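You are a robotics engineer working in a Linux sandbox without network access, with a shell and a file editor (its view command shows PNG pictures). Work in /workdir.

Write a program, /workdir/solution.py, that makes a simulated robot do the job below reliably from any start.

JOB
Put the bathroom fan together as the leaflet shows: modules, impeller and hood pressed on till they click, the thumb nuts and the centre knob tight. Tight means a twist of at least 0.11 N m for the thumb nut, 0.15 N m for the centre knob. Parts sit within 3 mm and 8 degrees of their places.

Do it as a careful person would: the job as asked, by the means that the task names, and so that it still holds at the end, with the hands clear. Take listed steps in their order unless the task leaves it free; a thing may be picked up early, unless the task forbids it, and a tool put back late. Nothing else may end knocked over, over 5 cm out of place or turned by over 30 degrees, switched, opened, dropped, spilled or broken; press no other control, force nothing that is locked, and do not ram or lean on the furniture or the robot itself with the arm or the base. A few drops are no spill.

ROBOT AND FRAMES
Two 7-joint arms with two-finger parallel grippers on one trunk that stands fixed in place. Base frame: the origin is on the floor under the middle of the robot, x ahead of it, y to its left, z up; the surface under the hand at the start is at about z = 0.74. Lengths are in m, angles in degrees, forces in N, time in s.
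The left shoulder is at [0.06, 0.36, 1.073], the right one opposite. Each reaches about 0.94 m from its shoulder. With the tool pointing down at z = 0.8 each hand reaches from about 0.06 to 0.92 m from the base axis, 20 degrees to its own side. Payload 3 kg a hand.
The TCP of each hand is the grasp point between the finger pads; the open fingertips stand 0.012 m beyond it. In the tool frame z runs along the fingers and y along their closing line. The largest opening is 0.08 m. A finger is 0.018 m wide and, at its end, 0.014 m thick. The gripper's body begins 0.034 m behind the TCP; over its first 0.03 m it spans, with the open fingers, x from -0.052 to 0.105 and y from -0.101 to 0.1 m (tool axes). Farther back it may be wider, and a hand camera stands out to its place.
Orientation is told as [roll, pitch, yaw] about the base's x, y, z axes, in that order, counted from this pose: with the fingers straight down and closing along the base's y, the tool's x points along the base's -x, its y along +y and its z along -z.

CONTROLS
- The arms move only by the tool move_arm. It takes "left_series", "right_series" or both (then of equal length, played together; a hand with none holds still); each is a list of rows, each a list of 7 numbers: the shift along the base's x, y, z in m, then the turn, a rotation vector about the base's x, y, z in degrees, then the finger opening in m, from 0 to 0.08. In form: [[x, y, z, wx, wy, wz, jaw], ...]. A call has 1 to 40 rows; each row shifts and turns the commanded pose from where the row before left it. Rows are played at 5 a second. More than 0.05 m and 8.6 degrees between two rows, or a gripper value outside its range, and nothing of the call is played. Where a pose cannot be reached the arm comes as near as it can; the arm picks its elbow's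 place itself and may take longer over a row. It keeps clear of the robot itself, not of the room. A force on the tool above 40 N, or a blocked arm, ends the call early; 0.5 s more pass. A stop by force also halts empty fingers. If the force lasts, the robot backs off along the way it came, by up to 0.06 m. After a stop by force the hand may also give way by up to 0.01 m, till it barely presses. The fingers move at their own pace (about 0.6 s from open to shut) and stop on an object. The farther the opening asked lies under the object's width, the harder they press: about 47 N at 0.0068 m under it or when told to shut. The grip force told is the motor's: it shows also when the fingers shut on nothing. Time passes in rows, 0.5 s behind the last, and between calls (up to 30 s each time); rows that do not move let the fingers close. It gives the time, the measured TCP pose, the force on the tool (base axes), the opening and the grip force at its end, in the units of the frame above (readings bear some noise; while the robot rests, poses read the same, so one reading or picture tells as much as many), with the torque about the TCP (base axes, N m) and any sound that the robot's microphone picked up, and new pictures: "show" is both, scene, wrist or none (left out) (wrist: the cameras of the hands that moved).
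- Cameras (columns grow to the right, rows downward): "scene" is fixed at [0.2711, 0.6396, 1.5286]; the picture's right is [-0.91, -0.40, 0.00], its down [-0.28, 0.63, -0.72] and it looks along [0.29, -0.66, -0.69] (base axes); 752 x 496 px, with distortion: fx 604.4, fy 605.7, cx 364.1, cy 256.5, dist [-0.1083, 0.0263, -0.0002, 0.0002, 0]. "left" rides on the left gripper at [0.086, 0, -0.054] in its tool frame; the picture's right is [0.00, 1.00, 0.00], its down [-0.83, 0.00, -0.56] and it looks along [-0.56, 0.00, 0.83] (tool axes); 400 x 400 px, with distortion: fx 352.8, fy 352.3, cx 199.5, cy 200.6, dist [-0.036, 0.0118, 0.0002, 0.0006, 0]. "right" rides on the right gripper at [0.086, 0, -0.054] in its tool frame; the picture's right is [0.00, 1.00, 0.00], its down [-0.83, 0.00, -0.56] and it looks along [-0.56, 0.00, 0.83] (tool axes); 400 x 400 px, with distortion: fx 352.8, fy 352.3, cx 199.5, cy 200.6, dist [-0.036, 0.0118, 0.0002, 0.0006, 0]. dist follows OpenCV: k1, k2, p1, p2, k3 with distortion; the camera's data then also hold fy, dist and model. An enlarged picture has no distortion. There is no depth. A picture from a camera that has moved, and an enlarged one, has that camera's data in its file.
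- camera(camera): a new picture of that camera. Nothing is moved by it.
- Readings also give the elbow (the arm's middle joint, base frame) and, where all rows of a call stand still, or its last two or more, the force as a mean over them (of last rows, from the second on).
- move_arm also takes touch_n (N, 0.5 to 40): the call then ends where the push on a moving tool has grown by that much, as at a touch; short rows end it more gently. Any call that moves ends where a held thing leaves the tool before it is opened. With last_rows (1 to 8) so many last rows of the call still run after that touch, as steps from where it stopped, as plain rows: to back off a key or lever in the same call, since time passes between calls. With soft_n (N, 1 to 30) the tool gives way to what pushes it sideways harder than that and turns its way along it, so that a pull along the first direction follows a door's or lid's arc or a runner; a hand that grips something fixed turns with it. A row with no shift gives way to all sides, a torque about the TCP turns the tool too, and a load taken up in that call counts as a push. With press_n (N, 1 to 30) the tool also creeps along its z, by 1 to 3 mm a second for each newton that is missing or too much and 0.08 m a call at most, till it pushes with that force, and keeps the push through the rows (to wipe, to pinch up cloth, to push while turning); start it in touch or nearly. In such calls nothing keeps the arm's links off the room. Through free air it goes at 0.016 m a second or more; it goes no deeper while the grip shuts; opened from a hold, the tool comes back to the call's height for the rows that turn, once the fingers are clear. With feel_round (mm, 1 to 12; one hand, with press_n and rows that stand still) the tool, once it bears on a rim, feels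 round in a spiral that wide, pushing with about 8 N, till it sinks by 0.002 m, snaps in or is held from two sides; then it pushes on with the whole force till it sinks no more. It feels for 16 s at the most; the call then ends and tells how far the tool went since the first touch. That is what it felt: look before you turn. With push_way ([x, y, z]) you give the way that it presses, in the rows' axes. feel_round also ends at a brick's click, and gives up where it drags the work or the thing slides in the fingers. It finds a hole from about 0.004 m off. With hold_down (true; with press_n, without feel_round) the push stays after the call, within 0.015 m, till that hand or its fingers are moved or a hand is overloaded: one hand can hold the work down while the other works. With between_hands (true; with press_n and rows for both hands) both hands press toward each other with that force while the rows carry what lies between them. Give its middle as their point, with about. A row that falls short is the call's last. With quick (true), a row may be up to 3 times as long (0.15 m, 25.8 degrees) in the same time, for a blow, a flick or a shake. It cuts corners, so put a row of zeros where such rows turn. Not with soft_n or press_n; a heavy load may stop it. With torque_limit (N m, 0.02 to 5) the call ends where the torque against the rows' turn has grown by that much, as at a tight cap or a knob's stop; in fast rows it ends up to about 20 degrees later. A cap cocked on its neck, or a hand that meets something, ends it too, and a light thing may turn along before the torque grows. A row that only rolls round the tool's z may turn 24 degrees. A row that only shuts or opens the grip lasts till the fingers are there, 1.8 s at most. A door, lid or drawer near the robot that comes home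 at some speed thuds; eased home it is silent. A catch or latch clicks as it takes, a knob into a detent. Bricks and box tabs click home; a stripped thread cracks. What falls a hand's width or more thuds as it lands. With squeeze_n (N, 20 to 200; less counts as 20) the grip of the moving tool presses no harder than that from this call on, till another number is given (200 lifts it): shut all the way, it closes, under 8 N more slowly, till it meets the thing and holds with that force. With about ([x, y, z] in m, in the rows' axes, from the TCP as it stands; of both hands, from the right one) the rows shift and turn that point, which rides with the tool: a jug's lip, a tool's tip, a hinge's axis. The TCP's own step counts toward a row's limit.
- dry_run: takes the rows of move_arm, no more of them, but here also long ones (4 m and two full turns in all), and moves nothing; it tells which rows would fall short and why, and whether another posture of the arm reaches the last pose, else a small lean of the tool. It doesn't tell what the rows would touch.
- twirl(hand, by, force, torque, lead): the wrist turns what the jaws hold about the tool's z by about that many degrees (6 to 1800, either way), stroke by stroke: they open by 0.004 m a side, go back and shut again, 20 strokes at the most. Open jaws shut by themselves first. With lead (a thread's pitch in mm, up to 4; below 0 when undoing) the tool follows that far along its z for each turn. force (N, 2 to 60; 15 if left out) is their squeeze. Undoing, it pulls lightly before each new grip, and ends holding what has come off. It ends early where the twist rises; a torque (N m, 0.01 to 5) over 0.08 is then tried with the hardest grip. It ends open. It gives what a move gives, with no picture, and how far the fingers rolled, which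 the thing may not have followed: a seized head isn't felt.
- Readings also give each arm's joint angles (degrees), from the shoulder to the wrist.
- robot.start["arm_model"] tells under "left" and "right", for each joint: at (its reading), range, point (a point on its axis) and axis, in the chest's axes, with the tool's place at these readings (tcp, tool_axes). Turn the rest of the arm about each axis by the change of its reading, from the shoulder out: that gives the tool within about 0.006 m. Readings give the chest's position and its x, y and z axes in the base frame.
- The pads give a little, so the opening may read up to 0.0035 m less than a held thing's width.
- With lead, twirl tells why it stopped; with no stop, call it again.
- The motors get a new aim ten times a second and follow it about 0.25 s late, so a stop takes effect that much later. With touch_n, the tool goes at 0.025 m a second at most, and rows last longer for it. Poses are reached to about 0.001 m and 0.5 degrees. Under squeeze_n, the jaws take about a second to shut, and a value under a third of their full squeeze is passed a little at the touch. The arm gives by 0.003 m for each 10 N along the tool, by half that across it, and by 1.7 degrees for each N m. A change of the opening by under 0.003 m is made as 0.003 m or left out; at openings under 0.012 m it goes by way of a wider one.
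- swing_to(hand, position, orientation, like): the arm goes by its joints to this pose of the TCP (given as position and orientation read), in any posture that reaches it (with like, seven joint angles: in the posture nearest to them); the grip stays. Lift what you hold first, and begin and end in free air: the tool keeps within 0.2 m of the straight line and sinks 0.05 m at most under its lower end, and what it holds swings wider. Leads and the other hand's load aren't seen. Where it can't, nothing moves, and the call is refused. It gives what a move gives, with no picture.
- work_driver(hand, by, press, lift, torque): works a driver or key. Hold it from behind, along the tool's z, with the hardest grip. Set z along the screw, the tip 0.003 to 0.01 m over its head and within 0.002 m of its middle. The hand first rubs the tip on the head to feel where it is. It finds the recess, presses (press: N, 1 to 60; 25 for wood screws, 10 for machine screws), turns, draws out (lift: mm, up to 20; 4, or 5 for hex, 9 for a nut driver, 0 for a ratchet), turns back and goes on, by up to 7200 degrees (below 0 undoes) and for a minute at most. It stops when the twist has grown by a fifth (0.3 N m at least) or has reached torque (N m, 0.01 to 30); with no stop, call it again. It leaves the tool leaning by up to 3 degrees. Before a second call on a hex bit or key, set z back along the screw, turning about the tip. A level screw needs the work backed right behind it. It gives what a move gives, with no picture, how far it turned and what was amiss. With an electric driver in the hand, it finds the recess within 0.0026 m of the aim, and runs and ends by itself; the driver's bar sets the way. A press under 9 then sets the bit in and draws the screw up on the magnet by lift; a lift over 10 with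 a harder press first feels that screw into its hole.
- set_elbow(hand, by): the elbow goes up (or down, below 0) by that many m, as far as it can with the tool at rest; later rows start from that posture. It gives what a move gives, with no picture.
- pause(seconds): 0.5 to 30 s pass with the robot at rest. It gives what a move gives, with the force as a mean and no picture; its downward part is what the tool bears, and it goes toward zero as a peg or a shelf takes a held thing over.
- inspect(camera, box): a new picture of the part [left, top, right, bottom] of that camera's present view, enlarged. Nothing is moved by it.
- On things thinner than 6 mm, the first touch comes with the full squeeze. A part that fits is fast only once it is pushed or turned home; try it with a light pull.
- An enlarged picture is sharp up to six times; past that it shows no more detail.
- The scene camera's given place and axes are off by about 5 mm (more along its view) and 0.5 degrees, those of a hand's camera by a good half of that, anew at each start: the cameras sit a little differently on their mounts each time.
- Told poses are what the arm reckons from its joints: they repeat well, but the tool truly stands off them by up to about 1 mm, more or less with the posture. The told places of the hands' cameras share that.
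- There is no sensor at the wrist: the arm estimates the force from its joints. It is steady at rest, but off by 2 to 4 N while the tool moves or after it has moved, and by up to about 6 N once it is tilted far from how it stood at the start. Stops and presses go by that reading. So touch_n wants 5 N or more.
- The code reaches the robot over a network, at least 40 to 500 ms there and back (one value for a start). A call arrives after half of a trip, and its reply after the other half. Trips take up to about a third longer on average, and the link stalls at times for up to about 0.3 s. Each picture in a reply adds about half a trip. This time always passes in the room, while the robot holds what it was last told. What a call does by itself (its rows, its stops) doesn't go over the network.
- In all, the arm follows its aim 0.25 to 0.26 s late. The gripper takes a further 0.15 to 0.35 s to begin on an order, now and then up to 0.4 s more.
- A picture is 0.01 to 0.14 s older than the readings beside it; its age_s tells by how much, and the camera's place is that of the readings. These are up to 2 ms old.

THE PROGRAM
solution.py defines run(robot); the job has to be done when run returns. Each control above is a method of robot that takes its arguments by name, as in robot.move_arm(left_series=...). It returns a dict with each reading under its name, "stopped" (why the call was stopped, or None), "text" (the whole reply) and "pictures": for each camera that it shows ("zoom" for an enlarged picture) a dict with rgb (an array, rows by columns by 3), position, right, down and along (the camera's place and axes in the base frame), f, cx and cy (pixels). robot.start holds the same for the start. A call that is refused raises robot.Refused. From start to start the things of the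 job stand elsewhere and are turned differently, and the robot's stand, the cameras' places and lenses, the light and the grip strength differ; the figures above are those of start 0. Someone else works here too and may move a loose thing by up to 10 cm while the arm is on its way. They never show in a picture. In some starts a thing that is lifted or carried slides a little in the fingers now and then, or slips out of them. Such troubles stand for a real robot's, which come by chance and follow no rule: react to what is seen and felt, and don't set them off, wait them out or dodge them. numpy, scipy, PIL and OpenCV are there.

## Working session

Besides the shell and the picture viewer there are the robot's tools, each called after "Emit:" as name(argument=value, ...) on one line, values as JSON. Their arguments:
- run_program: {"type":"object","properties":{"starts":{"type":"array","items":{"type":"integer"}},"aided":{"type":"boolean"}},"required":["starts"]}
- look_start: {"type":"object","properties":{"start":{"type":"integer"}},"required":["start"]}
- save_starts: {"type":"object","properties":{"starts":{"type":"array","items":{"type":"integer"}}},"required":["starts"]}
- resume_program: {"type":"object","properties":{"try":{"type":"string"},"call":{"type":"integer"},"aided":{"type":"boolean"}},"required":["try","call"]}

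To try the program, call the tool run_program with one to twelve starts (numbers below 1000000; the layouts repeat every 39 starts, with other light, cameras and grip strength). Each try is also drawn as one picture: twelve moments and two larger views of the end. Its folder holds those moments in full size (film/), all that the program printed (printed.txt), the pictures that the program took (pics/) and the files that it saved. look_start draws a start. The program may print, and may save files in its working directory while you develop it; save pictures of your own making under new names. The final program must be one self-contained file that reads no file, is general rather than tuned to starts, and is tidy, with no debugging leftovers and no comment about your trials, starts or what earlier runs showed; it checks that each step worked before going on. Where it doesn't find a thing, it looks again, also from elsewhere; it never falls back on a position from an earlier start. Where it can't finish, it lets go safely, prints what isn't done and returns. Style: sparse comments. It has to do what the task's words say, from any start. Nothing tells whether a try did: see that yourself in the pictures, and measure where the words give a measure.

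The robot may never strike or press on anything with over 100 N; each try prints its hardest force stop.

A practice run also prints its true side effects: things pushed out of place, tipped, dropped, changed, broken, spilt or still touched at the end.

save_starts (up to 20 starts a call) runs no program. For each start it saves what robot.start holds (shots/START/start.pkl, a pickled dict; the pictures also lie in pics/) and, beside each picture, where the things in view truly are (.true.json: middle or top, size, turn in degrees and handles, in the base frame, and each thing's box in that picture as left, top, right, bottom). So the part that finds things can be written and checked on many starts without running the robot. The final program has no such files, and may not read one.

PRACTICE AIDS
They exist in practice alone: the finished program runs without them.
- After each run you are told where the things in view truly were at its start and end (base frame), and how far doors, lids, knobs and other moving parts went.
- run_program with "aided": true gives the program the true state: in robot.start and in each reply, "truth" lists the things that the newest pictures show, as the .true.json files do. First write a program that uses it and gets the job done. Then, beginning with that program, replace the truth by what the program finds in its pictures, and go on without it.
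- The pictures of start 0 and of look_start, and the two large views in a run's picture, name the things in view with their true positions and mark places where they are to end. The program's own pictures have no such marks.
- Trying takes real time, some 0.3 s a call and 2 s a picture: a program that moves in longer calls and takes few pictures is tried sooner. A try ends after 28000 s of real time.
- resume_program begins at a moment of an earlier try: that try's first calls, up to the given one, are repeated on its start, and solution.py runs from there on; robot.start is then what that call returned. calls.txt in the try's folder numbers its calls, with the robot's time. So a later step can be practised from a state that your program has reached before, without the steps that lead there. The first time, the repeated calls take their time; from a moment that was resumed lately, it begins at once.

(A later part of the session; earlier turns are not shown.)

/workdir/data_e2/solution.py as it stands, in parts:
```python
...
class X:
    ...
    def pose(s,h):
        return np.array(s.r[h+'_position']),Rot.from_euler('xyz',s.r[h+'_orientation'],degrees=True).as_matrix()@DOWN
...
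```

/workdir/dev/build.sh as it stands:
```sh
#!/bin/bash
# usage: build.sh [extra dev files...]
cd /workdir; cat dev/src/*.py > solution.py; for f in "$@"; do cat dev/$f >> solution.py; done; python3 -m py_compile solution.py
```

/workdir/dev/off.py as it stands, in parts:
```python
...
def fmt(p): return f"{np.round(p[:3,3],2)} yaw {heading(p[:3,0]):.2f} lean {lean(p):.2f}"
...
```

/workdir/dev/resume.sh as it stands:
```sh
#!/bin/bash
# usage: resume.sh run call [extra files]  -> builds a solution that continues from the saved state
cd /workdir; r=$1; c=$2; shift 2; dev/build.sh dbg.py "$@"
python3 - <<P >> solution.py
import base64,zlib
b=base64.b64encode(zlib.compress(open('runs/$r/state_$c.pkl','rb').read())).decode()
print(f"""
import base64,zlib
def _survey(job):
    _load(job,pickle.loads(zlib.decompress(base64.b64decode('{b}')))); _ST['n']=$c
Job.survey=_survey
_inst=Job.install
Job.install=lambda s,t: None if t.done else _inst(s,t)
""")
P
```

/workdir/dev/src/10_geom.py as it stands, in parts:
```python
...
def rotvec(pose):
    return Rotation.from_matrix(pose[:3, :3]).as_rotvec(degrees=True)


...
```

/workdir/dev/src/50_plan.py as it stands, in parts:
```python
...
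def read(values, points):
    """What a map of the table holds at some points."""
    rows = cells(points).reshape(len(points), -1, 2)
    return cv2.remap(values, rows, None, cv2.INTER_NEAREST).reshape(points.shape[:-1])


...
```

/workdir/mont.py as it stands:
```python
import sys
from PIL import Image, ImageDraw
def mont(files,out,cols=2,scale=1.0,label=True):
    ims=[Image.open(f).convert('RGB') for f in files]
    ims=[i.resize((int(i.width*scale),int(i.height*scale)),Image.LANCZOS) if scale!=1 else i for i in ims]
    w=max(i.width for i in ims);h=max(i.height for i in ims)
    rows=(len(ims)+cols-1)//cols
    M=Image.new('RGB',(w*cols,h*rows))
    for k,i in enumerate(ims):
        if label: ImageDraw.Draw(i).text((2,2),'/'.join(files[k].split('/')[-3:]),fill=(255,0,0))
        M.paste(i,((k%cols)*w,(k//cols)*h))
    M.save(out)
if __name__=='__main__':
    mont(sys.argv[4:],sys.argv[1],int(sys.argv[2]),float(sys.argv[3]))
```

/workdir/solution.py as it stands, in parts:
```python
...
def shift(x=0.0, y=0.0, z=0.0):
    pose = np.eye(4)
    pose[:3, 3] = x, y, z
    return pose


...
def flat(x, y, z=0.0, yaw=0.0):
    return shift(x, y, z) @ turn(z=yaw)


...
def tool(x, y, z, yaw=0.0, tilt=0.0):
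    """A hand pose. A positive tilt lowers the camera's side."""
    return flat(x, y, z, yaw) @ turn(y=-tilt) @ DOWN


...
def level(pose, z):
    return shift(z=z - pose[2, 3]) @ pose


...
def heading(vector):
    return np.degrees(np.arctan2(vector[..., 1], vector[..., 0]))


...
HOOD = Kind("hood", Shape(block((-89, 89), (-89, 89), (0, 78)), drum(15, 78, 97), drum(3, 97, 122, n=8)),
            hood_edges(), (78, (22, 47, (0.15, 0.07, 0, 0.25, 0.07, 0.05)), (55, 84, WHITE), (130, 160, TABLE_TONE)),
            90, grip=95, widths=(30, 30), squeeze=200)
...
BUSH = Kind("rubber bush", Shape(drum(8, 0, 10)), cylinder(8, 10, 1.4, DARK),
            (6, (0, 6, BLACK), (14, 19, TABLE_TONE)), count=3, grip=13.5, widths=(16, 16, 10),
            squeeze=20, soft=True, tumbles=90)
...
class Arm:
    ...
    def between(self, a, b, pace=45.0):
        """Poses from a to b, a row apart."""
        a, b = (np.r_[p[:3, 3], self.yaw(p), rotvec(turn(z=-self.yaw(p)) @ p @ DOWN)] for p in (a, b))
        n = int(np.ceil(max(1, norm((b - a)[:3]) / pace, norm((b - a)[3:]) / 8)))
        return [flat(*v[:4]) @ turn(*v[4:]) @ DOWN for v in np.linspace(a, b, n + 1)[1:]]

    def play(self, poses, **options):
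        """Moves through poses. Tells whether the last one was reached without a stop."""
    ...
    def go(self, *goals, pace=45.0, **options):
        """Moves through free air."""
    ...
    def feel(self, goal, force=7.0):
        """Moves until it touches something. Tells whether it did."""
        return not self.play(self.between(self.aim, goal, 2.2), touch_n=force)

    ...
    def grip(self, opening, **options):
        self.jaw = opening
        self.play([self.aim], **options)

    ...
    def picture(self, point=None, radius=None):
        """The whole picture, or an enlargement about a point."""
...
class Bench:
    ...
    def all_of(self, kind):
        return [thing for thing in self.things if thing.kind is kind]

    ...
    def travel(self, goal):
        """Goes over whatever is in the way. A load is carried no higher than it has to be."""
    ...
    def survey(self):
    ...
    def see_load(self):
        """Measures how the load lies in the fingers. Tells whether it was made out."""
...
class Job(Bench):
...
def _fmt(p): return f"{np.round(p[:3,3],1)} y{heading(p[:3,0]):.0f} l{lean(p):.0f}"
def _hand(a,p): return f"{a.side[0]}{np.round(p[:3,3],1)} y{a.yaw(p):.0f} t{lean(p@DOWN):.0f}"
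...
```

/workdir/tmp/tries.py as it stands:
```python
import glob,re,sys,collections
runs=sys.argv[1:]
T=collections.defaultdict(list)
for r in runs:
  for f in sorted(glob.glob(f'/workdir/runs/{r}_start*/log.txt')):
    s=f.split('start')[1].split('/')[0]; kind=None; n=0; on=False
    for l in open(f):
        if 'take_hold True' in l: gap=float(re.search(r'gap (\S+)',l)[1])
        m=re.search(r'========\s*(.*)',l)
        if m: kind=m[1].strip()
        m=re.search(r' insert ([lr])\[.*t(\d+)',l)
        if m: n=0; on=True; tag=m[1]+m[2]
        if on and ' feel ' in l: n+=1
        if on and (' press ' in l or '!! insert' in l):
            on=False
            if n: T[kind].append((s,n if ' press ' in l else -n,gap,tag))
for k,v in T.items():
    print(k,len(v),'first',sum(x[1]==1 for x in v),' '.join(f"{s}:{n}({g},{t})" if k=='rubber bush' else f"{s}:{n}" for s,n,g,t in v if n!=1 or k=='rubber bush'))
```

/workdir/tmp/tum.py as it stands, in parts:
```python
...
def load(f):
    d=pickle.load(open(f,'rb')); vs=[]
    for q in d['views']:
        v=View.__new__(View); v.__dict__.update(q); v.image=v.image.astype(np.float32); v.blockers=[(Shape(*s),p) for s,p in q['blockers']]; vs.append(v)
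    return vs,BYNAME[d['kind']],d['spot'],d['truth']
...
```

```bash
cd /workdir; f=runs/047_start149/log.txt; grep -n "40 N\|passed its" $f | cut -c1-160;  n=$(grep -n "passed its" $f | head -1 | cut -d: -f1); sed -n "$((n-14)),\$p" $f | grep -v "tumble 1 .* 0\.[0-5][0-9]/" | cut -c1-200 | head -70; python3 tmp/tries.py 047
```

```text
99: 194.6 #130       > ['stopped in row 3 (right hand): the force on the tool passed its limit at 40 N (the readings are from after the stop); the commande']
100: 194.6 #130     !! take_hold the right hand was stopped: stopped in row 3 (right hand): the force on the tool passed its limit at 40 N (the readings are fro
101: 194.6 #130    !! ferry the right hand was stopped: stopped in row 3 (right hand): the force on the tool passed its limit at 40 N (the readings are from aft
102: 194.6 #130   !! install the right hand was stopped: stopped in row 3 (right hand): the force on the tool passed its limit at 40 N (the readings are from af
110: 213.1 #137       > ['stopped in row 40 (right hand): the force on the tool passed its limit at 40 N (the readings are from after the stop); the command']
111: 213.1 #137     !! put_down the right hand was stopped: stopped in row 40 (right hand): the force on the tool passed its limit at 40 N (the readings are fro
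112: 213.1 #137    !! ferry the right hand was stopped: stopped in row 40 (right hand): the force on the tool passed its limit at 40 N (the readings are from af
113: 213.1 #137   !! install the right hand was stopped: stopped in row 40 (right hand): the force on the tool passed its limit at 40 N (the readings are from a
 162.2 #115     see back plate 0.97/215 [675.7 -13.1   0. ] y-91 l0 err[ 0.7 -0.1  0.5] tilt0
 162.2 #115    locate True J[ 39  42 -11  97  11  42  36]
 162.2 #116    see_load rubber bush 0.89/36 [648.7  35.4  57. ] y14 l2 err[ 0.9 -0.6  0. ] tilt1
 162.2 #116    see_load True ERR bush prior[-0.2 -0.6 -0.1] raw[-0.2 -0.5 -6.2] used[-0.  -0.5 -0.1] hold [-1.  -0.1 13.4] gap 13.0
 169.0 #118    feel True off[ 0.7 -0.1] z 23.6 part 10.2 F[-1.7 -0.5  2.5] gap 14.5
 170.6 #120    press z 23.8 part 10.4 F[-0.4 -0.1  8.4] gap 14.5 False
 173.8 #124     see back plate 0.99/256 [675.7 -13.   -0. ] y-91 l0 err[1.7 0.  0.5] tilt0
 173.8 #124    locate True J[ 39  40 -11  98  10  42  36]
 173.8 #125   sits rubber bush 0.94/53 [648.4  35.6  10. ] y14 l0 err[ 1.4 -0.4  0. ] tilt0
 173.8 #125   sits True
 173.8 #125  install ======== rubber bush
 173.8 #125   ferry rubber bush [877.6 -37.    0. ] y0 l0
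 173.8 #125    take_hold rubber bush r[877.6 -37.   16.5] y200 t40 cost 117
 191.1 #129     see rubber bush 1.00/56 [875.6 -36.5  -0. ] y0 l0 err[-0.4 -0.5 -0. ] tilt0
 194.6 #130       > ['stopped in row 3 (right hand): the force on the tool passed its limit at 40 N (the readings are from after the stop); the commande']
 194.6 #130     !! take_hold the right hand was stopped: stopped in row 3 (right hand): the force on the tool passed its limit at 40 N (the readings are from after the stop); the commanded pose is now
 194.6 #130    !! ferry the right hand was stopped: stopped in row 3 (right hand): the force on the tool passed its limit at 40 N (the readings are from after the stop); the commanded pose is now the 
 194.6 #130   !! install the right hand was stopped: stopped in row 3 (right hand): the force on the tool passed its limit at 40 N (the readings are from after the stop); the commanded pose is now the
 194.6 #130  recover RECOVER
 196.6 #132  install ======== rubber bush
 196.6 #132   ferry rubber bush [875.6 -36.5  -0. ] y0 l0
 196.6 #132    take_hold rubber bush r[875.6 -36.5  16.5] y200 t40 cost 153
 199.0 #134     see rubber bush 1.00/60 [875.9 -36.8  -0. ] y0 l0 err[-0.1 -0.8 -0. ] tilt0
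 204.0 #136    take_hold True hold [-10.5   0.   12.8] gap 13.2 J[   8   88   29   40  -54   19 -155]
 204.0 #136    put_down r[ 680.2 -440.    16.5] y-15 t40
 213.1 #137       > ['stopped in row 40 (right hand): the force on the tool passed its limit at 40 N (the readings are from after the stop); the command']
 213.1 #137     !! put_down the right hand was stopped: stopped in row 40 (right hand): the force on the tool passed its limit at 40 N (the readings are from after the stop); the commanded pose is now
 213.1 #137    !! ferry the right hand was stopped: stopped in row 40 (right hand): the force on the tool passed its limit at 40 N (the readings are from after the stop); the commanded pose is now the
 213.1 #137   !! install the right hand was stopped: stopped in row 40 (right hand): the force on the tool passed its limit at 40 N (the readings are from after the stop); the commanded pose is now th
 213.1 #137  recover RECOVER
 214.1 #138   put_down r[ 680.1 -440.2   16.5] y-60 t40
 217.0 #140    see_load rubber bush 0.68/34 [ 681.6 -440.9   15.5] y-60 l0 err[ 0.6 -0.9 -0.5] tilt0
 217.0 #140    see_load True ERR bush prior[-1.2 -1.9  0.6] raw[ 0.9 -1.3 -2.4] used[-0.4 -1.3  0.8] hold [-10.9  -0.1  12.3] gap 13.2
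 219.8 #141    feel True off[0.3 0.3] z 16.6 part 0.2 F[-1.7 -0.2  0.2] gap 13.2
 222.6 #144   seek rubber bush
 226.7 #145    rummage rubber bush
 226.7 #147     tumble 1 rubber bush [ 682. -440.    5.] 0.98/56 [ 681. -439.    0.] y1 l0 err[1. 0. 0.] tilt0 0s
 226.7 #158     tumble 1 rubber bush [ 814. -508.   20.] 0.61/33 [ 800.3 -499.1   14.2] y110 l54 err[124.  -58.6  12.1] tilt0 0s
 226.7 #159     tumble 1 rubber bush [ 814. -488.   20.] 0.62/32 [ 801.3 -500.3   13.8] y104 l53 err[125.1 -60.4  11.8] tilt0 0s
 247.3 #167      tumble 3 rubber bush [ 681. -439.    5.] 1.00/172 [ 681.3 -439.9    0. ] y132 l3 err[ 1.3 -0.6  0. ] tilt0 2s
 247.3 #167     examine [ 681.3 -439.6    0. ] y-162 l0
 247.3 #167  install ======== rubber bush
 247.3 #167   take_hold rubber bush r[ 681.3 -439.6   13.5] y50 t0 cost 1
 252.4 #169    see rubber bush 1.00/56 [ 681.3 -439.     0. ] y-162 l0 err[ 1.3 -0.   0. ] tilt0
 257.8 #171   take_hold True hold [-0.1  0.  13.4] gap 13.2 J[-13  42   6 108  -7  30 -52]
 257.8 #171   insert r[647.5 -60.   23.4] y209 t0
 265.2 #173     see back plate 0.96/240 [675.  -12.2   0. ] y-91 l0 err[1.  0.8 0.5] tilt0
 265.2 #173    locate True J[  -6   48   37   99  -38   46 -160]
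 265.2 #174    see_load rubber bush 0.94/36 [648.6 -60.7  58.1] y-151 l2 err[0.4 0.2 0.1] tilt0
 265.2 #174    see_load True ERR bush prior[ 0.1  0.4 -0.4] raw[ 1.2  0.5 -5.8] used[ 0.7  0.3 -0.2] hold [-0.6 -0.2 13.1] gap 13.2
 269.1 #176    feel True off[-0.2 -0.4] z 50.1 part 37.0 F[-2.2 -0.7  1.8] gap 13.2
 270.8 #178     see back plate 0.95/239 [675.1 -12.3   0.1] y-91 l0 err[1.1 0.7 0.6] tilt0
 270.8 #178    locate True J[  -6   48   37   99  -38   47 -160]
 270.8 #179    see_load rubber bush 0.92/36 [648.5 -59.   56.8] y-151 l2 err[ 0.4 -0.1 -0.2] tilt0
 270.8 #179    see_load True ERR bush prior[ 0.8  0.4 -0.5] raw[ 1.4  1.4 -5.3] used[ 1.   0.4 -0.4] hold [-0.8 -0.2 13. ] gap 13.2
 275.0 #181    feel True off[ 0.1 -0.4] z 49.9 part 36.9 F[-1.9  0.7  0.5] gap 13.2
 276.6 #183     see back plate 0.97/244 [675.2 -12.1   0. ] y-91 l0 err[ 0.2 -0.1  0.5] tilt0
 276.6 #183    locate True J[  -6   48   37   98  -38   47 -160]
 276.6 #184    see_load rubber bush 0.92/36 [649.8 -58.5  56.8] y-151 l2 err[ 0.7  0.5 -0.2] tilt1
 276.6 #184    see_load True ERR bush prior[-0.6 -0.2 -0.5] raw[ 0.3  0.  -5.6] used[-0.5 -0.2 -0.4] hold [-0.9 -0.2 13. ] gap 13.2
 281.1 #186    feel True off[ 0.5 -0.3] z 49.9 part 36.9 F[-1.9 -0.2 -0.9] gap 13.2
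 282.7 #188     see back plate 0.97/241 [675.3 -12.2   0. ] y-91 l0 err[ 0.3 -0.2  0.5] tilt0
 282.7 #188    locate True J[  -5   48   37   99  -38   47 -160]
 282.7 #189    see_load rubber bush 0.94/36 [647.3 -59.1  56.6] y-151 l1 err[ 0.2 -0.2  0.6] tilt1
 282.7 #189    see_load True ERR bush prior[ 0.4 -0.   0.4] raw[ 0.6  1.1 -5.4] used[ 0.4 -0.   0.4] hold [-1.  -0.2 12.9] gap 13.2
 289.4 #191    feel True off[-0.6  0.7] z 23.0 part 10.1 F[-0.9 -0.7 -0.5] gap 15.0
 291.7 #194    press z 22.9 part 10.0 F[0.  0.7 8.4] gap 15.0 False
 294.7 #198     see back plate 1.00/244 [675.7 -12.    0. ] y-91 l0 err[0.7 0.  0.5] tilt0
 294.7 #198    locate True J[  -6   46   38  100  -37   46 -160]
 294.7 #199   sits rubber bush 0.98/52 [647.2 -58.9  10.2] y-151 l0 err[1.2 0.1 0.2] tilt0
rubber bush 36 first 24 124:1(13.3,l0) 124:1(12.5,l5) 124:1(13.0,l0) 127:1(12.9,l0) 127:1(12.5,r0) 127:1(12.2,l15) 128:2(13.2,r0) 128:1(12.8,r15) 128:2(13.6,l0) 130:2(13.0,r0) 130:2(12.7,r0) 130:1(12.7,r0) 139:7(13.4,l5) 139:1(13.2,l0) 139:3(13.7,l0) 143:1(13.7,r0) 143:2(13.2,l0) 143:1(13.7,r0) 144:1(13.0,l0) 144:2(12.6,l5) 144:1(13.2,l0) 147:1(13.3,l0) 147:1(13.3,l0) 147:1(13.1,l0) 149:2(13.6,l5) 149:2(13.0,l0) 149:4(13.2,r0) 151:1(13.7,r10) 151:1(13.7,r0) 151:2(12.6,l0) 153:1(13.8,l0) 153:1(13.3,l0) 153:1(12.7,l0) 155:1(13.2,r0) 155:1(13.0,r0) 155:1(12.7,r0)
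motor 12 first 12 
thumb nut 36 first 33 128:4 128:7 144:2
humidity module 12 first 10 128:4 143:2
timer module 11 first 8 124:2 144:2 155:2
capacitor 11 first 11 
impeller 11 first 7 128:6 139:2 151:4 155:2
hood 12 first 11 139:-12
filter mat 11 first 11 
front disc 11 first 11 
centre knob 12 first 8 128:5 130:-2 130:4 139:7
```

```bash
cd /workdir; cat > tmp/a.py <<'E'
exec(open('/workdir/dev/off.py').read())
d='/workdir/runs/047_start139/'
for c in (588,671,693):
    st=pickle.load(open(d+f'state_{c}.pkl','rb'))
    for n,p,m in st['things']:
        if n in('back plate','hood'): print(c,n,fmt(p),m)
print([ (np.round(m[:3,3],2),rotvec(m)) for m,_,_ in st['arms']])
E
python3 tmp/a.py; cd runs/047_start139; python3 ../../mont.py ../../tmp/m.png 3 1 x_0591_see_plate.jpg x_0593_see_hood.jpg x_0597_see_load_hood.jpg x_0601_see_load_hood.jpg x_0674_see_plate.jpg x_0680_see_load_hood.jpg; head -3 calls.txt; sed -n '591,600p' calls.txt | cut -c1-200
```

```text
588 back plate [650.71 -60.09  -0.01] yaw -91.59 lean 0.00 False
588 hood [ 750.16 -315.04    0.01] yaw 3.07 lean 0.00 False
671 back plate [651.28 -60.01  -0.01] yaw -91.25 lean 0.00 False
671 hood [491.44 219.06   0.  ] yaw 50.91 lean 0.00 False
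693 back plate [650.05 -59.87  -0.01] yaw -91.72 lean 0.00 False
693 hood [650.01 -59.57   4.44] yaw -1.72 lean 0.02 True
[(array([-0.64, -5.16,  7.04]), array([-0.09, -0.  ,  0.09])), (array([-0.4 , -2.27, -3.45]), array([-0.22,  0.14,  0.11]))]
1 4.0 s move_arm
2 8.0 s move_arm
3 8.1 s inspect
591 1395.2 s inspect
592 1399.0 s move_arm
593 1399.0 s inspect
594 1402.2 s move_arm
595 1403.4 s move_arm
596 1407.0 s move_arm
597 1407.1 s inspect
598 1408.0 s move_arm
599 1410.8 s move_arm
600 1413.1 s move_arm
```

View /workdir/tmp/m.png

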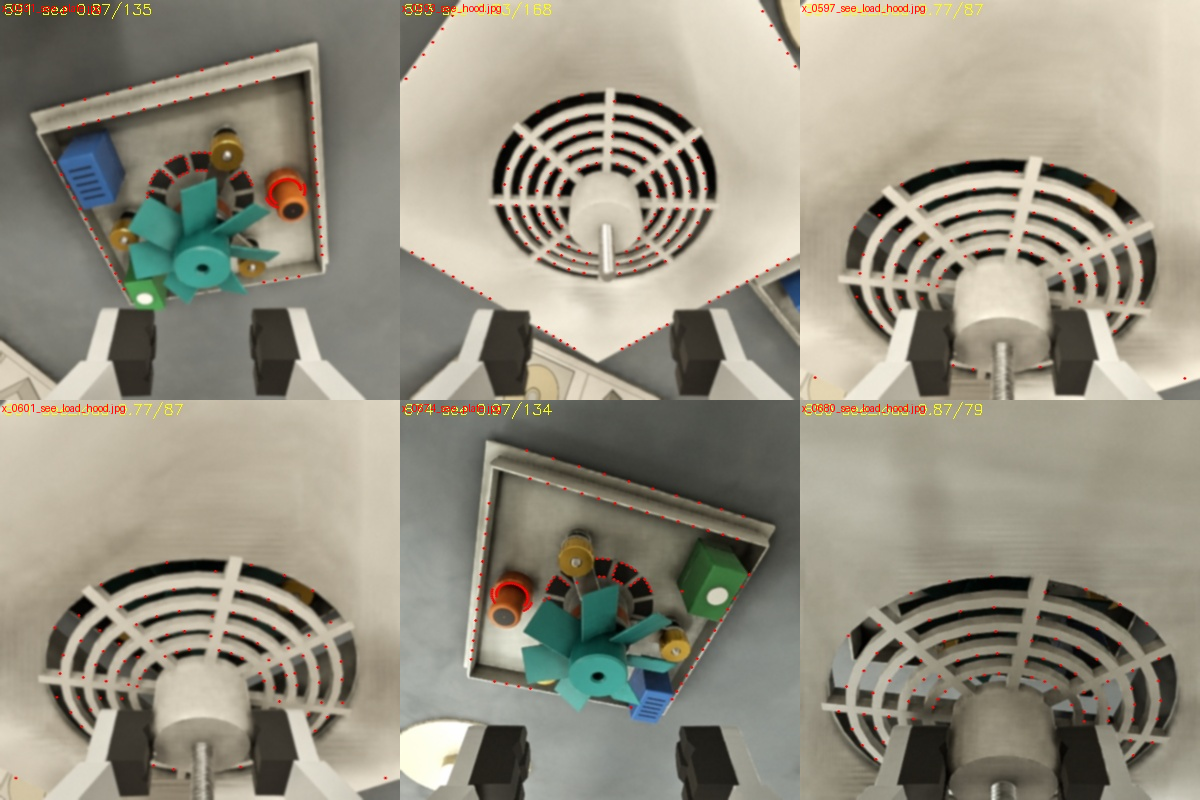

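```bash
cd /workdir/runs/047_start139; cat pics/597_zoom.json | head -30; ls | grep -v "^x_\|^tumble\|^state"; ls pics | grep -c true; python3 - <<'E'
import pickle
for c in (653,):
    d=pickle.load(open(f'tumble_{c}.pkl','rb')); print(d['truth'][:2])
E
```

```text
{"position": [0.7127, 0.0763, 0.8939], "right": [0.9993, -0.0371, 0.0076], "down": [-0.035, -0.8271, 0.5609], "along": [-0.0144, -0.5608, -0.8279], "f": 877.4, "cx": 197.5, "cy": 176.4, "age_s": 0.032}calls.txt
film
film.png
log.txt
pics
printed.txt
solution.py
0
[{'name': 'fan back plate', 'centre': [0.651, -0.06, 0.758], 'size': [0.182, 0.182, 0.037], 'yaw': -91.0, 'tilt': 0, 'foot_top_z': [0.74, 0.777]}, {'name': 'rubber bush', 'centre': [0.621, -0.107, 0.755], 'size': [0.016, 0.016, 0.01], 'yaw': 68.0, 'tilt': 0, 'foot_top_z': [0.75, 0.76]}]
```

```bash
cd /workdir; cat > dev/t25.py <<'E'

def _assemble(s):
    s.survey(); a=s.arm=s.arms[1]; a.aim=a.pose; a.jaw=0; a.width=30
    seat=next(t for t in s.seats if t.kind is HOOD); thing=s.all_of(HOOD)[0]
    thing.pose=flat(650.9,-60.5,36.6,-1.25); a.load=thing; a.hold=inv(a.pose)@thing.pose
    def tr(): return [(t['name'][4:8],t['yaw'],t['tilt'],t['centre']) for t in _ST['truth'] if 'hood' in t['name'] or 'plate' in t['name']]
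    for k in range(2): s.see_load(); print('see',heading(thing.pose[:3,0]),tr())
    hold=a.hold
    for yaw in (0,.5,-.5,1,-1,1.5,-1.5,2,-2,2.5,-2.5,3,-3):
        g=lambda z: flat(650.6,-60.2,z,-1.25+yaw)@inv(hold)
        a.go(g(30)); a.picture(a.at,30); t=tr(); a.feel(g(12)); print(yaw,round(thing.pose[2,3],1),heading(thing.pose[:3,0]).round(2),a.force,t); a.go(g(30))
Job.assemble=_assemble
Job.withdraw=lambda s:None
E
dev/resume.sh 047_start139 588; cat dev/t25.py >> solution.py
```

```text
(no output)
```

Emit:
resume_program(try="047_start139", call=596, aided=true)

```text
start 139: the program ran to its end; ended at 1460 s after 56 calls; force stops 0; side effects: wr hood is still touched; picture: runs/048_start139/film.png
truly, at the start (base frame, m): fan back plate middle [0.702, -0.106, 0.758], turned -88.0 degrees; rubber bush middle [0.603, 0.02, 0.745], turned -55.0 degrees; rubber bush middle [0.568, -0.084, 0.745], turned -112.0 degrees; rubber bush middle [0.682, 0.22, 0.745], turned 117.0 degrees; fan motor middle [0.778, 0.073, 0.769], turned 97.0 degrees; capacitor middle [0.548, -0.167, 0.757], turned 33.0 degrees; filter mat middle [0.749, -0.501, 0.748], turned 2.0 degrees; front disc middle [0.563, -0.295, 0.748], turned -88.0 degrees; thumb nut middle [0.554, 0.129, 0.746], turned 162.0 degrees; thumb nut middle [0.733, 0.168, 0.746], turned 75.0 degrees; thumb nut middle [0.558, 0.074, 0.746], turned -117.0 degrees; impeller middle [0.508, 0.353, 0.753], turned -19.0 degrees; timer module middle [0.755, 0.265, 0.751], turned -132.0 degrees; humidity module middle [0.663, 0.082, 0.751], turned 9.0 degrees; fan hood middle [0.748, -0.315, 0.801], turned -87.0 degrees; centre knob middle [0.596, -0.428, 0.749], turned -142.0 degrees
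truly, at the end (base frame, m): fan back plate middle [0.651, -0.06, 0.758], turned -91.0 degrees; fan motor middle [0.643, -0.047, 0.777], turned 28.0 degrees; front disc middle [0.563, -0.295, 0.748], turned -88.0 degrees; thumb nut middle [0.706, -0.061, 0.769], turned 85.0 degrees; thumb nut middle [0.624, -0.011, 0.769], turned -146.0 degrees; impeller middle [0.65, -0.059, 0.801], turned -51.0 degrees; timer module middle [0.709, -0.008, 0.763], turned -92.0 degrees; humidity module middle [0.706, -0.114, 0.763], turned -91.0 degrees; fan hood middle [0.65, -0.06, 0.83], turned -102.0 degrees; fan leaflet middle [1.001, -0.015, 0.873], turned -82.0 degrees
see -1.7333084614623946 [('back', -91.0, 0, [0.65, -0.06, 0.758]), ('hood', -98.0, 0, [0.651, -0.06, 0.837])]
see -1.4411554073199955 [('back', -91.0, 0, [0.65, -0.06, 0.758]), ('hood', -98.0, 0, [0.651, -0.06, 0.837])]
0 20.6 -1.35 [ 0.1 -1.  -0.1] [('back', -91.0, 0, [0.65, -0.06, 0.758]), ('hood', -98.0, 0, [0.651, -0.06, 0.83])]
0.5 20.7 -0.95 [-0.6  0.3 -0.7] [('back', -91.0, 0, [0.65, -0.06, 0.758]), ('hood', -98.0, 1, [0.65, -0.06, 0.83])]
-0.5 20.7 -1.45 [-0.2 -1.7 -0.7] [('back', -91.0, 0, [0.65, -0.06, 0.758]), ('hood', -99.0, 1, [0.65, -0.06, 0.83])]
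1 20.6 -0.45 [-2.  -0.6 -0.1] [('back', -91.0, 0, [0.65, -0.06, 0.758]), ('hood', -98.0, 1, [0.65, -0.06, 0.83])]
-1 20.3 -2.25 [ 0.  -0.5 -0.9] [('back', -91.0, 0, [0.65, -0.06, 0.758]), ('hood', -100.0, 0, [0.65, -0.06, 0.83])]
1.5 20.3 0.25 [-0.8 -0.7 -1.8] [('back', -91.0, 0, [0.65, -0.06, 0.758]), ('hood', -97.0, 0, [0.65, -0.06, 0.831])]
-1.5 20.4 -2.65 [-0.3 -0.7 -0.8] [('back', -91.0, 0, [0.65, -0.06, 0.758]), ('hood', -100.0, 0, [0.65, -0.06, 0.83])]
2 20.5 0.85 [-0.8 -0.7 -0.3] [('back', -91.0, 0, [0.65, -0.06, 0.758]), ('hood', -97.0, 0, [0.65, -0.06, 0.831])]
-2 20.3 -3.15 [-1.2 -2.4 -0.4] [('back', -91.0, 0, [0.651, -0.06, 0.758]), ('hood', -101.0, 0, [0.65, -0.06, 0.831])]
2.5 20.2 1.05 [-0.7 -1.1  1.8] [('back', -91.0, 0, [0.651, -0.06, 0.758]), ('hood', -96.0, 0, [0.65, -0.06, 0.831])]
-2.5 20.5 -3.45 [-1.5  0.6 -1. ] [('back', -91.0, 0, [0.651, -0.06, 0.758]), ('hood', -101.0, 0, [0.65, -0.06, 0.83])]
3 20.3 1.45 [-0.5 -0.6 -0.6] [('back', -91.0, 0, [0.651, -0.06, 0.758]), ('hood', -96.0, 1, [0.65, -0.061, 0.831])]
-3 20.3 -3.95 [-1.2 -1.5 -0.5] [('back', -91.0, 0, [0.651, -0.06, 0.758]), ('hood', -102.0, 0, [0.649, -0.06, 0.83])]
not done: hood, filter mat, front disc, centre knob
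```

```bash
cd /workdir; python3 mont.py tmp/m.png 4 1 runs/047_start130/x_0618_see_hood.jpg runs/047_start130/x_0679_see_hood.jpg runs/047_start130/x_0680_see_load_knob.jpg runs/047_start130/x_0707_see_hood.jpg runs/047_start149/x_0129_see_bush.jpg runs/047_start149/x_0134_see_bush.jpg runs/047_start149/x_0140_see_load_bush.jpg runs/047_start139/x_0778_see_hood.jpg; python3 tmp/tries.py 037 040 042 047 | cut -c1-400 | grep -v rubber; sed -n '126,140p' runs/047_start149/calls.txt; ls runs/047_start149/film
```

```text
motor 35 first 32 4:4 7:-6 7:4
thumb nut 99 first 93 2:2 61:2 63:2 128:4 128:7 144:2
humidity module 34 first 29 59:2 71:2 77:-12 128:4 143:2
timer module 32 first 26 11:2 13:2 2:2 124:2 144:2 155:2
capacitor 33 first 33 
impeller 36 first 25 11:-6 12:2 2:6 7:-6 59:2 61:2 71:2 128:6 139:2 151:4 155:2
hood 36 first 29 71:-12 71:-12 71:-12 71:-12 71:-12 71:-12 139:-12
filter mat 29 first 29 
front disc 29 first 29 
centre knob 30 first 23 13:2 3:2 69:3 128:5 130:-2 130:4 139:7
126 179.7 s move_arm
127 189.2 s move_arm
128 191.1 s move_arm
129 191.2 s inspect
130 194.6 s move_arm
131 195.6 s move_arm
132 196.6 s move_arm
133 199.0 s move_arm
134 199.1 s inspect
135 202.4 s move_arm
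136 204.0 s move_arm
137 213.1 s move_arm
138 214.1 s move_arm
139 217.0 s move_arm
140 217.1 s inspect
00_0s.png
01_42s.png
02_83s.png
03_124s.png
04_180s.png
05_256s.png
06_323s.png
07_610s.png
08_966s.png
09_1206s.png
10_1458s.png
11_1649s.png
```

View /workdir/tmp/m.png

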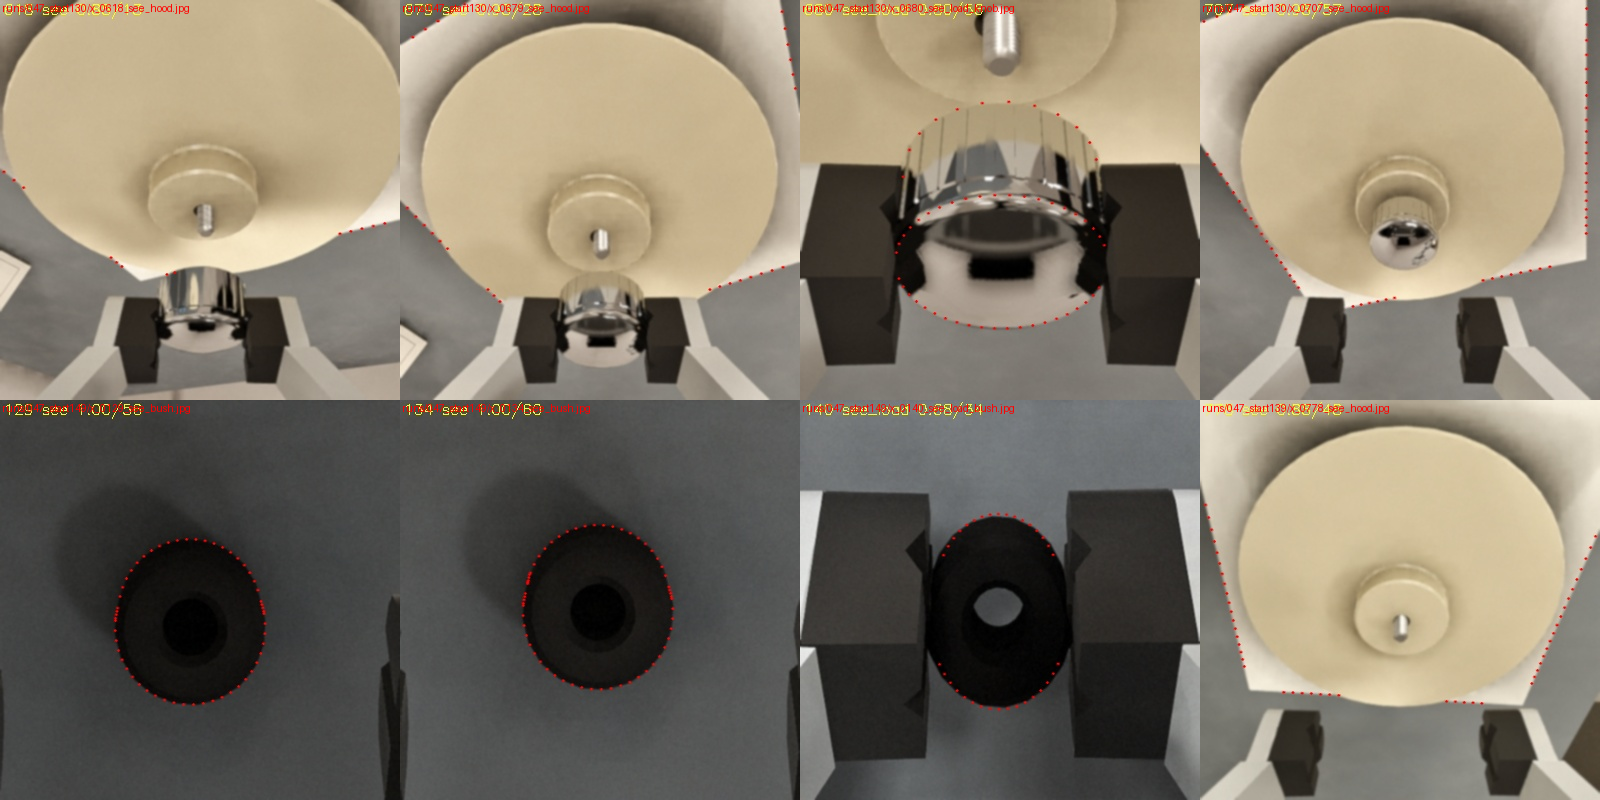

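View /workdir/runs/047_start149/film.png

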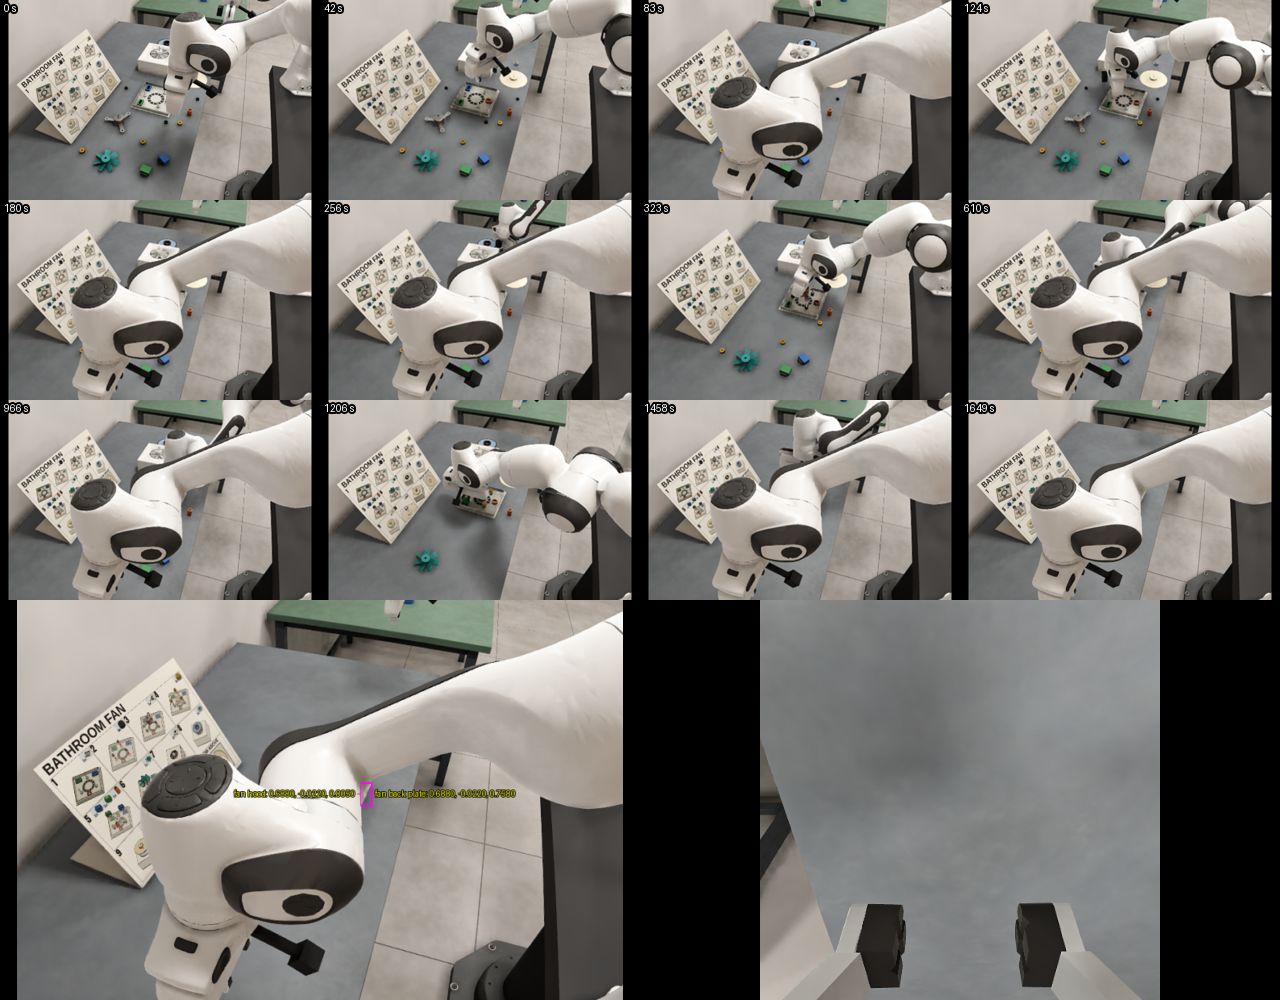

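```bash
cd /workdir; cat > dev/t26.py <<'E'

def _assemble(s):
    s.survey(); l,a=s.arms; s.arm=a
    for k in s.arms: k.aim=k.pose
    l.go(tool(330,250,300)); a.jaw=28; a.width=16
    print([(t.kind.name,_fmt(t.pose)) for t in s.things])
    def shot(n):
        r=a.robot.inspect(camera='scene',box=n[1]); cv2.imwrite(n[0]+'.png',r['pictures']['zoom']['rgb'][...,::-1])
    print(_hand(a,a.pose),a.joints,a.force)
    g=shift(875.6-877.6,.5,-55)@a.aim; g=level(g,16.5)
    for z in range(50,-1,-5):
        ok=a.play([shift(z=z)@g]); print(z,ok,a.at,a.force,a.joints)
        if z in(50,0) or not ok: shot((f'a{z}',[130,60,500,400]))
        if not ok: break
    a.grip(0,squeeze_n=20); thing=min(s.all_of(BUSH),key=lambda t:norm(t.middle-a.at)); a.load=thing; a.hold=inv(a.pose)@thing.pose
    goal=tool(680.2,-440,32.5,-15,-40); paths=[]
    f=s.follow; s.follow=lambda *p,**k:paths.append(p); s.travel(goal); s.follow=f
    path=sum((a.between(p,q) for p,q in zip([a.aim,*paths[0]],paths[0])),[]); print(len(path))
    for k in range(0,len(path),3):
        ok=a.play(path[k:k+3]); print(k,ok,_hand(a,a.pose),a.force,a.joints)
        if k>len(path)-8 or not ok: shot((f'b{k}',[300,0,650,330]))
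        if not ok: break
Job.assemble=_assemble
Job.withdraw=lambda s:None
E
dev/resume.sh 047_start149 125; cat dev/t26.py >> solution.py
```

```text
(no output)
```

Emit:
resume_program(try="047_start149", call=129, aided=true)

```text
start 149: the program ran to its end; ended at 223 s after 33 calls; force stops 1, the hardest at 40 N; side effects: wr bush0 is still touched; picture: runs/049_start149/film.png
truly, at the start (base frame, m): fan back plate middle [0.714, -0.013, 0.758], turned -91.0 degrees; rubber bush middle [0.876, -0.036, 0.745], turned 97.0 degrees; rubber bush middle [0.526, -0.072, 0.745], turned 151.0 degrees; rubber bush middle [0.628, 0.111, 0.745], turned 18.0 degrees; fan motor middle [0.808, 0.185, 0.769], turned 38.0 degrees; capacitor middle [0.543, 0.034, 0.757], turned 86.0 degrees; filter mat middle [0.8, -0.502, 0.748], turned 177.0 degrees; front disc middle [0.575, -0.218, 0.748], turned 179.0 degrees; thumb nut middle [0.57, 0.099, 0.746], turned 120.0 degrees; thumb nut middle [0.686, 0.24, 0.746], turned 99.0 degrees; thumb nut middle [0.893, 0.354, 0.746], turned 152.0 degrees; impeller middle [0.785, 0.362, 0.753], turned 83.0 degrees; timer module middle [0.633, 0.358, 0.751], turned -5.0 degrees; humidity module middle [0.587, 0.293, 0.751], turned -34.0 degrees; fan hood middle [0.78, -0.273, 0.801], turned -90.0 degrees; centre knob middle [0.587, -0.345, 0.749], turned -113.0 degrees
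truly, at the end (base frame, m): fan back plate middle [0.674, -0.013, 0.758], turned -91.0 degrees; rubber bush middle [0.68, -0.441, 0.788], turned -119.0 degrees; rubber bush middle [0.647, 0.036, 0.755], turned -102.0 degrees; rubber bush middle [0.729, -0.013, 0.755], turned 116.0 degrees; fan motor middle [0.808, 0.185, 0.769], turned 38.0 degrees; capacitor middle [0.543, 0.034, 0.757], turned 86.0 degrees; filter mat middle [0.8, -0.502, 0.748], turned 177.0 degrees; front disc middle [0.575, -0.218, 0.748], turned 179.0 degrees; thumb nut middle [0.57, 0.099, 0.746], turned 120.0 degrees; thumb nut middle [0.686, 0.24, 0.746], turned 99.0 degrees; thumb nut middle [0.893, 0.354, 0.746], turned 152.0 degrees; impeller middle [0.785, 0.362, 0.753], turned 83.0 degrees; timer module middle [0.633, 0.358, 0.751], turned -5.0 degrees; humidity module middle [0.587, 0.293, 0.751], turned -34.0 degrees; fan hood middle [0.78, -0.272, 0.801], turned -90.0 degrees; centre knob middle [0.587, -0.345, 0.749], turned -113.0 degrees
   61.8] [-0.4 -0.1  0.7] [   5.3   79.1   28.9   50.2  -57.    19.1 -149.8]
40 True [874.8 -34.9  57.3] [0.  0.6 1.8] [   5.5   79.9   28.8   49.4  -56.8   19.  -150. ]
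35 True [875.1 -35.3  50.9] [0.3 0.3 0.6] [   5.8   81.    28.8   48.3  -56.7   19.  -150.4]
30 True [875.1 -35.4  46.9] [-0.1  0.3  1. ] [   6.    81.7   28.8   47.5  -56.5   18.9 -150.7]
25 True [875.1 -35.6  41.2] [-0.4  1.4  0.4] [   6.3   82.7   28.8   46.4  -56.3   18.9 -151.2]
20 True [875.4 -35.8  36.9] [-2.2  0.7  0.7] [   6.5   83.7   28.9   45.3  -56.1   18.9 -151.7]
15 True [874.7 -35.   31.2] [-1.4 -0.9  0.3] [   6.9   84.7   28.9   44.2  -55.9   18.8 -152. ]
10 True [875.  -35.3  26.7] [-0.9 -0.7  0.3] [   7.2   85.6   29.    43.   -55.6   18.8 -152.6]
5 True [875.1 -35.6  21.6] [-1.6  0.3  0.4] [   7.5   86.8   29.2   41.6  -55.2   18.9 -153.4]
0 True [875.1 -35.9  16.1] [-0.4  0.4  0.9] [   7.9   88.1   29.4   40.   -54.8   19.1 -154.1]
41
0 True r[874.8 -35.7  78.3] y200 t40 [ 0.5 -0.3  0.6] [   4.8   76.4   28.6   52.9  -56.2   19.4 -149.5]
3 True r[862.8 -59.7  79. ] y187 t40 [-0.4  0.4  0.9] [   6.9   68.8   19.5   61.3  -64.9   20.3 -123.1]
6 True r[845.2 -97.3  88.1] y168 t40 [0.1 0.5 0.2] [ 11.8  59.9  10.4  70.6 -67.4  27.6 -97.6]
9 True r[ 827.8 -133.3  107.6] y148 t40 [-1.7  0.2  1. ] [ 14.8  54.1   7.4  75.5 -63.3  40.6 -83.3]
12 True r[ 809.5 -170.6  112.3] y129 t40 [-0.7  0.6  1.5] [ 16.2  52.5   5.9  75.9 -57.   52.6 -72.6]
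15 True r[ 792.6 -207.5  140.1] y109 t40 [-1.6  0.   1.6] [ 16.8  51.2   4.9  72.7 -48.9  66.9 -64.4]
18 True r[ 774.6 -244.2  152.3] y89 t40 [-1.2  0.1  1.3] [ 16.1  52.6   3.6  66.9 -40.9  79.5 -56.1]
21 True r[ 756.6 -281.1  152.5] y70 t40 [-1.8  1.   0.8] [ 14.2  56.1   2.   59.4 -33.1  90.7 -46.8]
24 True r[ 739.4 -318.1  144.1] y50 t40 [-2.3 -0.6  0.7] [ 10.8  60.5   0.7  51.7 -24.9  99.9 -36. ]
27 True r[ 722.1 -355.1  135.9] y31 t40 [-3.8 -0.1  0.3] [  5.9  63.5   0.1  46.5 -16.4 106.6 -24.1]
30 True r[ 704.2 -391.9  124.1] y11 t40 [-2.4  0.1 -0.8] [ -0.1  62.8  -0.1  48.9  -7.5 107.4 -10.9]
33 True r[ 686.3 -428.2  107.6] y-9 t40 [-2.   1.2  0.1] [ -6.4  59.9  -0.5  56.6   1.7 103.4   1.5]
36 True r[ 679.7 -441.    74.1] y-15 t40 [-2.1  0.  -1.2] [-8.4 61.1 -0.8 59.5  4.7 99.1  5. ]
39 False r[ 680.1 -441.3   59.4] y-15 t40 [-1.8 -0.2 -2.4] [-8.5 62.7 -0.7 58.9  4.8 98.1  4.7]
not done: rubber bush, motor, thumb nut, thumb nut, thumb nut, humidity module, timer module, capacitor, impeller, hood, filter mat, front disc, centre knob
```

```bash
cd /workdir/runs/049_start149; head -c 1500 printed.txt; ls *.png; python3 ../../mont.py ../../tmp/m.png 2 1 a50.png a0.png b36.png b39.png
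```

```text
[('back plate', '[675.7 -13.   -0. ] y-91 l0'), ('leaflet', '[984.  127.3  -0. ] y-4 l0'), ('impeller', '[785.8 361.1  -0. ] y0 l0'), ('timer module', '[635.1 375.   11. ] y-4 l90'), ('humidity module', '[597.7 306.6  11. ] y-34 l90'), ('thumb nut', '[686.8 238.6   0. ] y0 l0'), ('thumb nut', '[894.1 353.1   0. ] y0 l0'), ('thumb nut', '[571.   98.2   0. ] y0 l0'), ('rubber bush', '[729.9 -13.6  10.1] y29 l0'), ('motor', '[818.4 172.9   0. ] y38 l0'), ('capacitor', '[543.7  33.6  -0. ] y0 l0'), ('rubber bush', '[877.6 -37.    0. ] y0 l0'), ('rubber bush', '[648.4  35.6  10. ] y14 l0'), ('hood', '[ 782.4 -273.     0. ] y-0 l0'), ('front disc', '[ 577.2 -218.3   -0. ] y0 l0'), ('filter mat', '[ 803.2 -502.    -0. ] y0 l0'), ('centre knob', '[ 588.3 -344.9    0. ] y0 l0')]
r[877.  -35.8  70.4] y200 t40 [   4.9   78.4   29.4   50.6  -56.7   19.7 -150.3] [ 0.3 -0.7  1.5]
50 True [874.8 -35.2  66.6] [-0.4 -0.7  1.4] [   5.1   78.4   28.9   51.   -57.1   19.3 -149.5]
45 True [874.5 -35.   61.8] [-0.4 -0.1  0.7] [   5.3   79.1   28.9   50.2  -57.    19.1 -149.8]
40 True [874.8 -34.9  57.3] [0.  0.6 1.8] [   5.5   79.9   28.8   49.4  -56.8   19.  -150. ]
35 True [875.1 -35.3  50.9] [0.3 0.3 0.6] [   5.8   81.    28.8   48.3  -56.7   19.  -150.4]
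30 True [875.1 -35.4  46.9] [-0.1  0.3  1. ] [   6.    81.7   28.8   47.5  -56.5   18.9 -150.7]
25 True [875.1 -35.6  41.2] [-0.4  1.4  0.4] [   6.3   82.7   28.8   46.4  -56.3   18.9 -151.2]
20 True [875.4 -35.8  36.9] [-2.2  0.7  0.7] [   6.a0.png
a50.png
b36.png
b39.png
film.png
```

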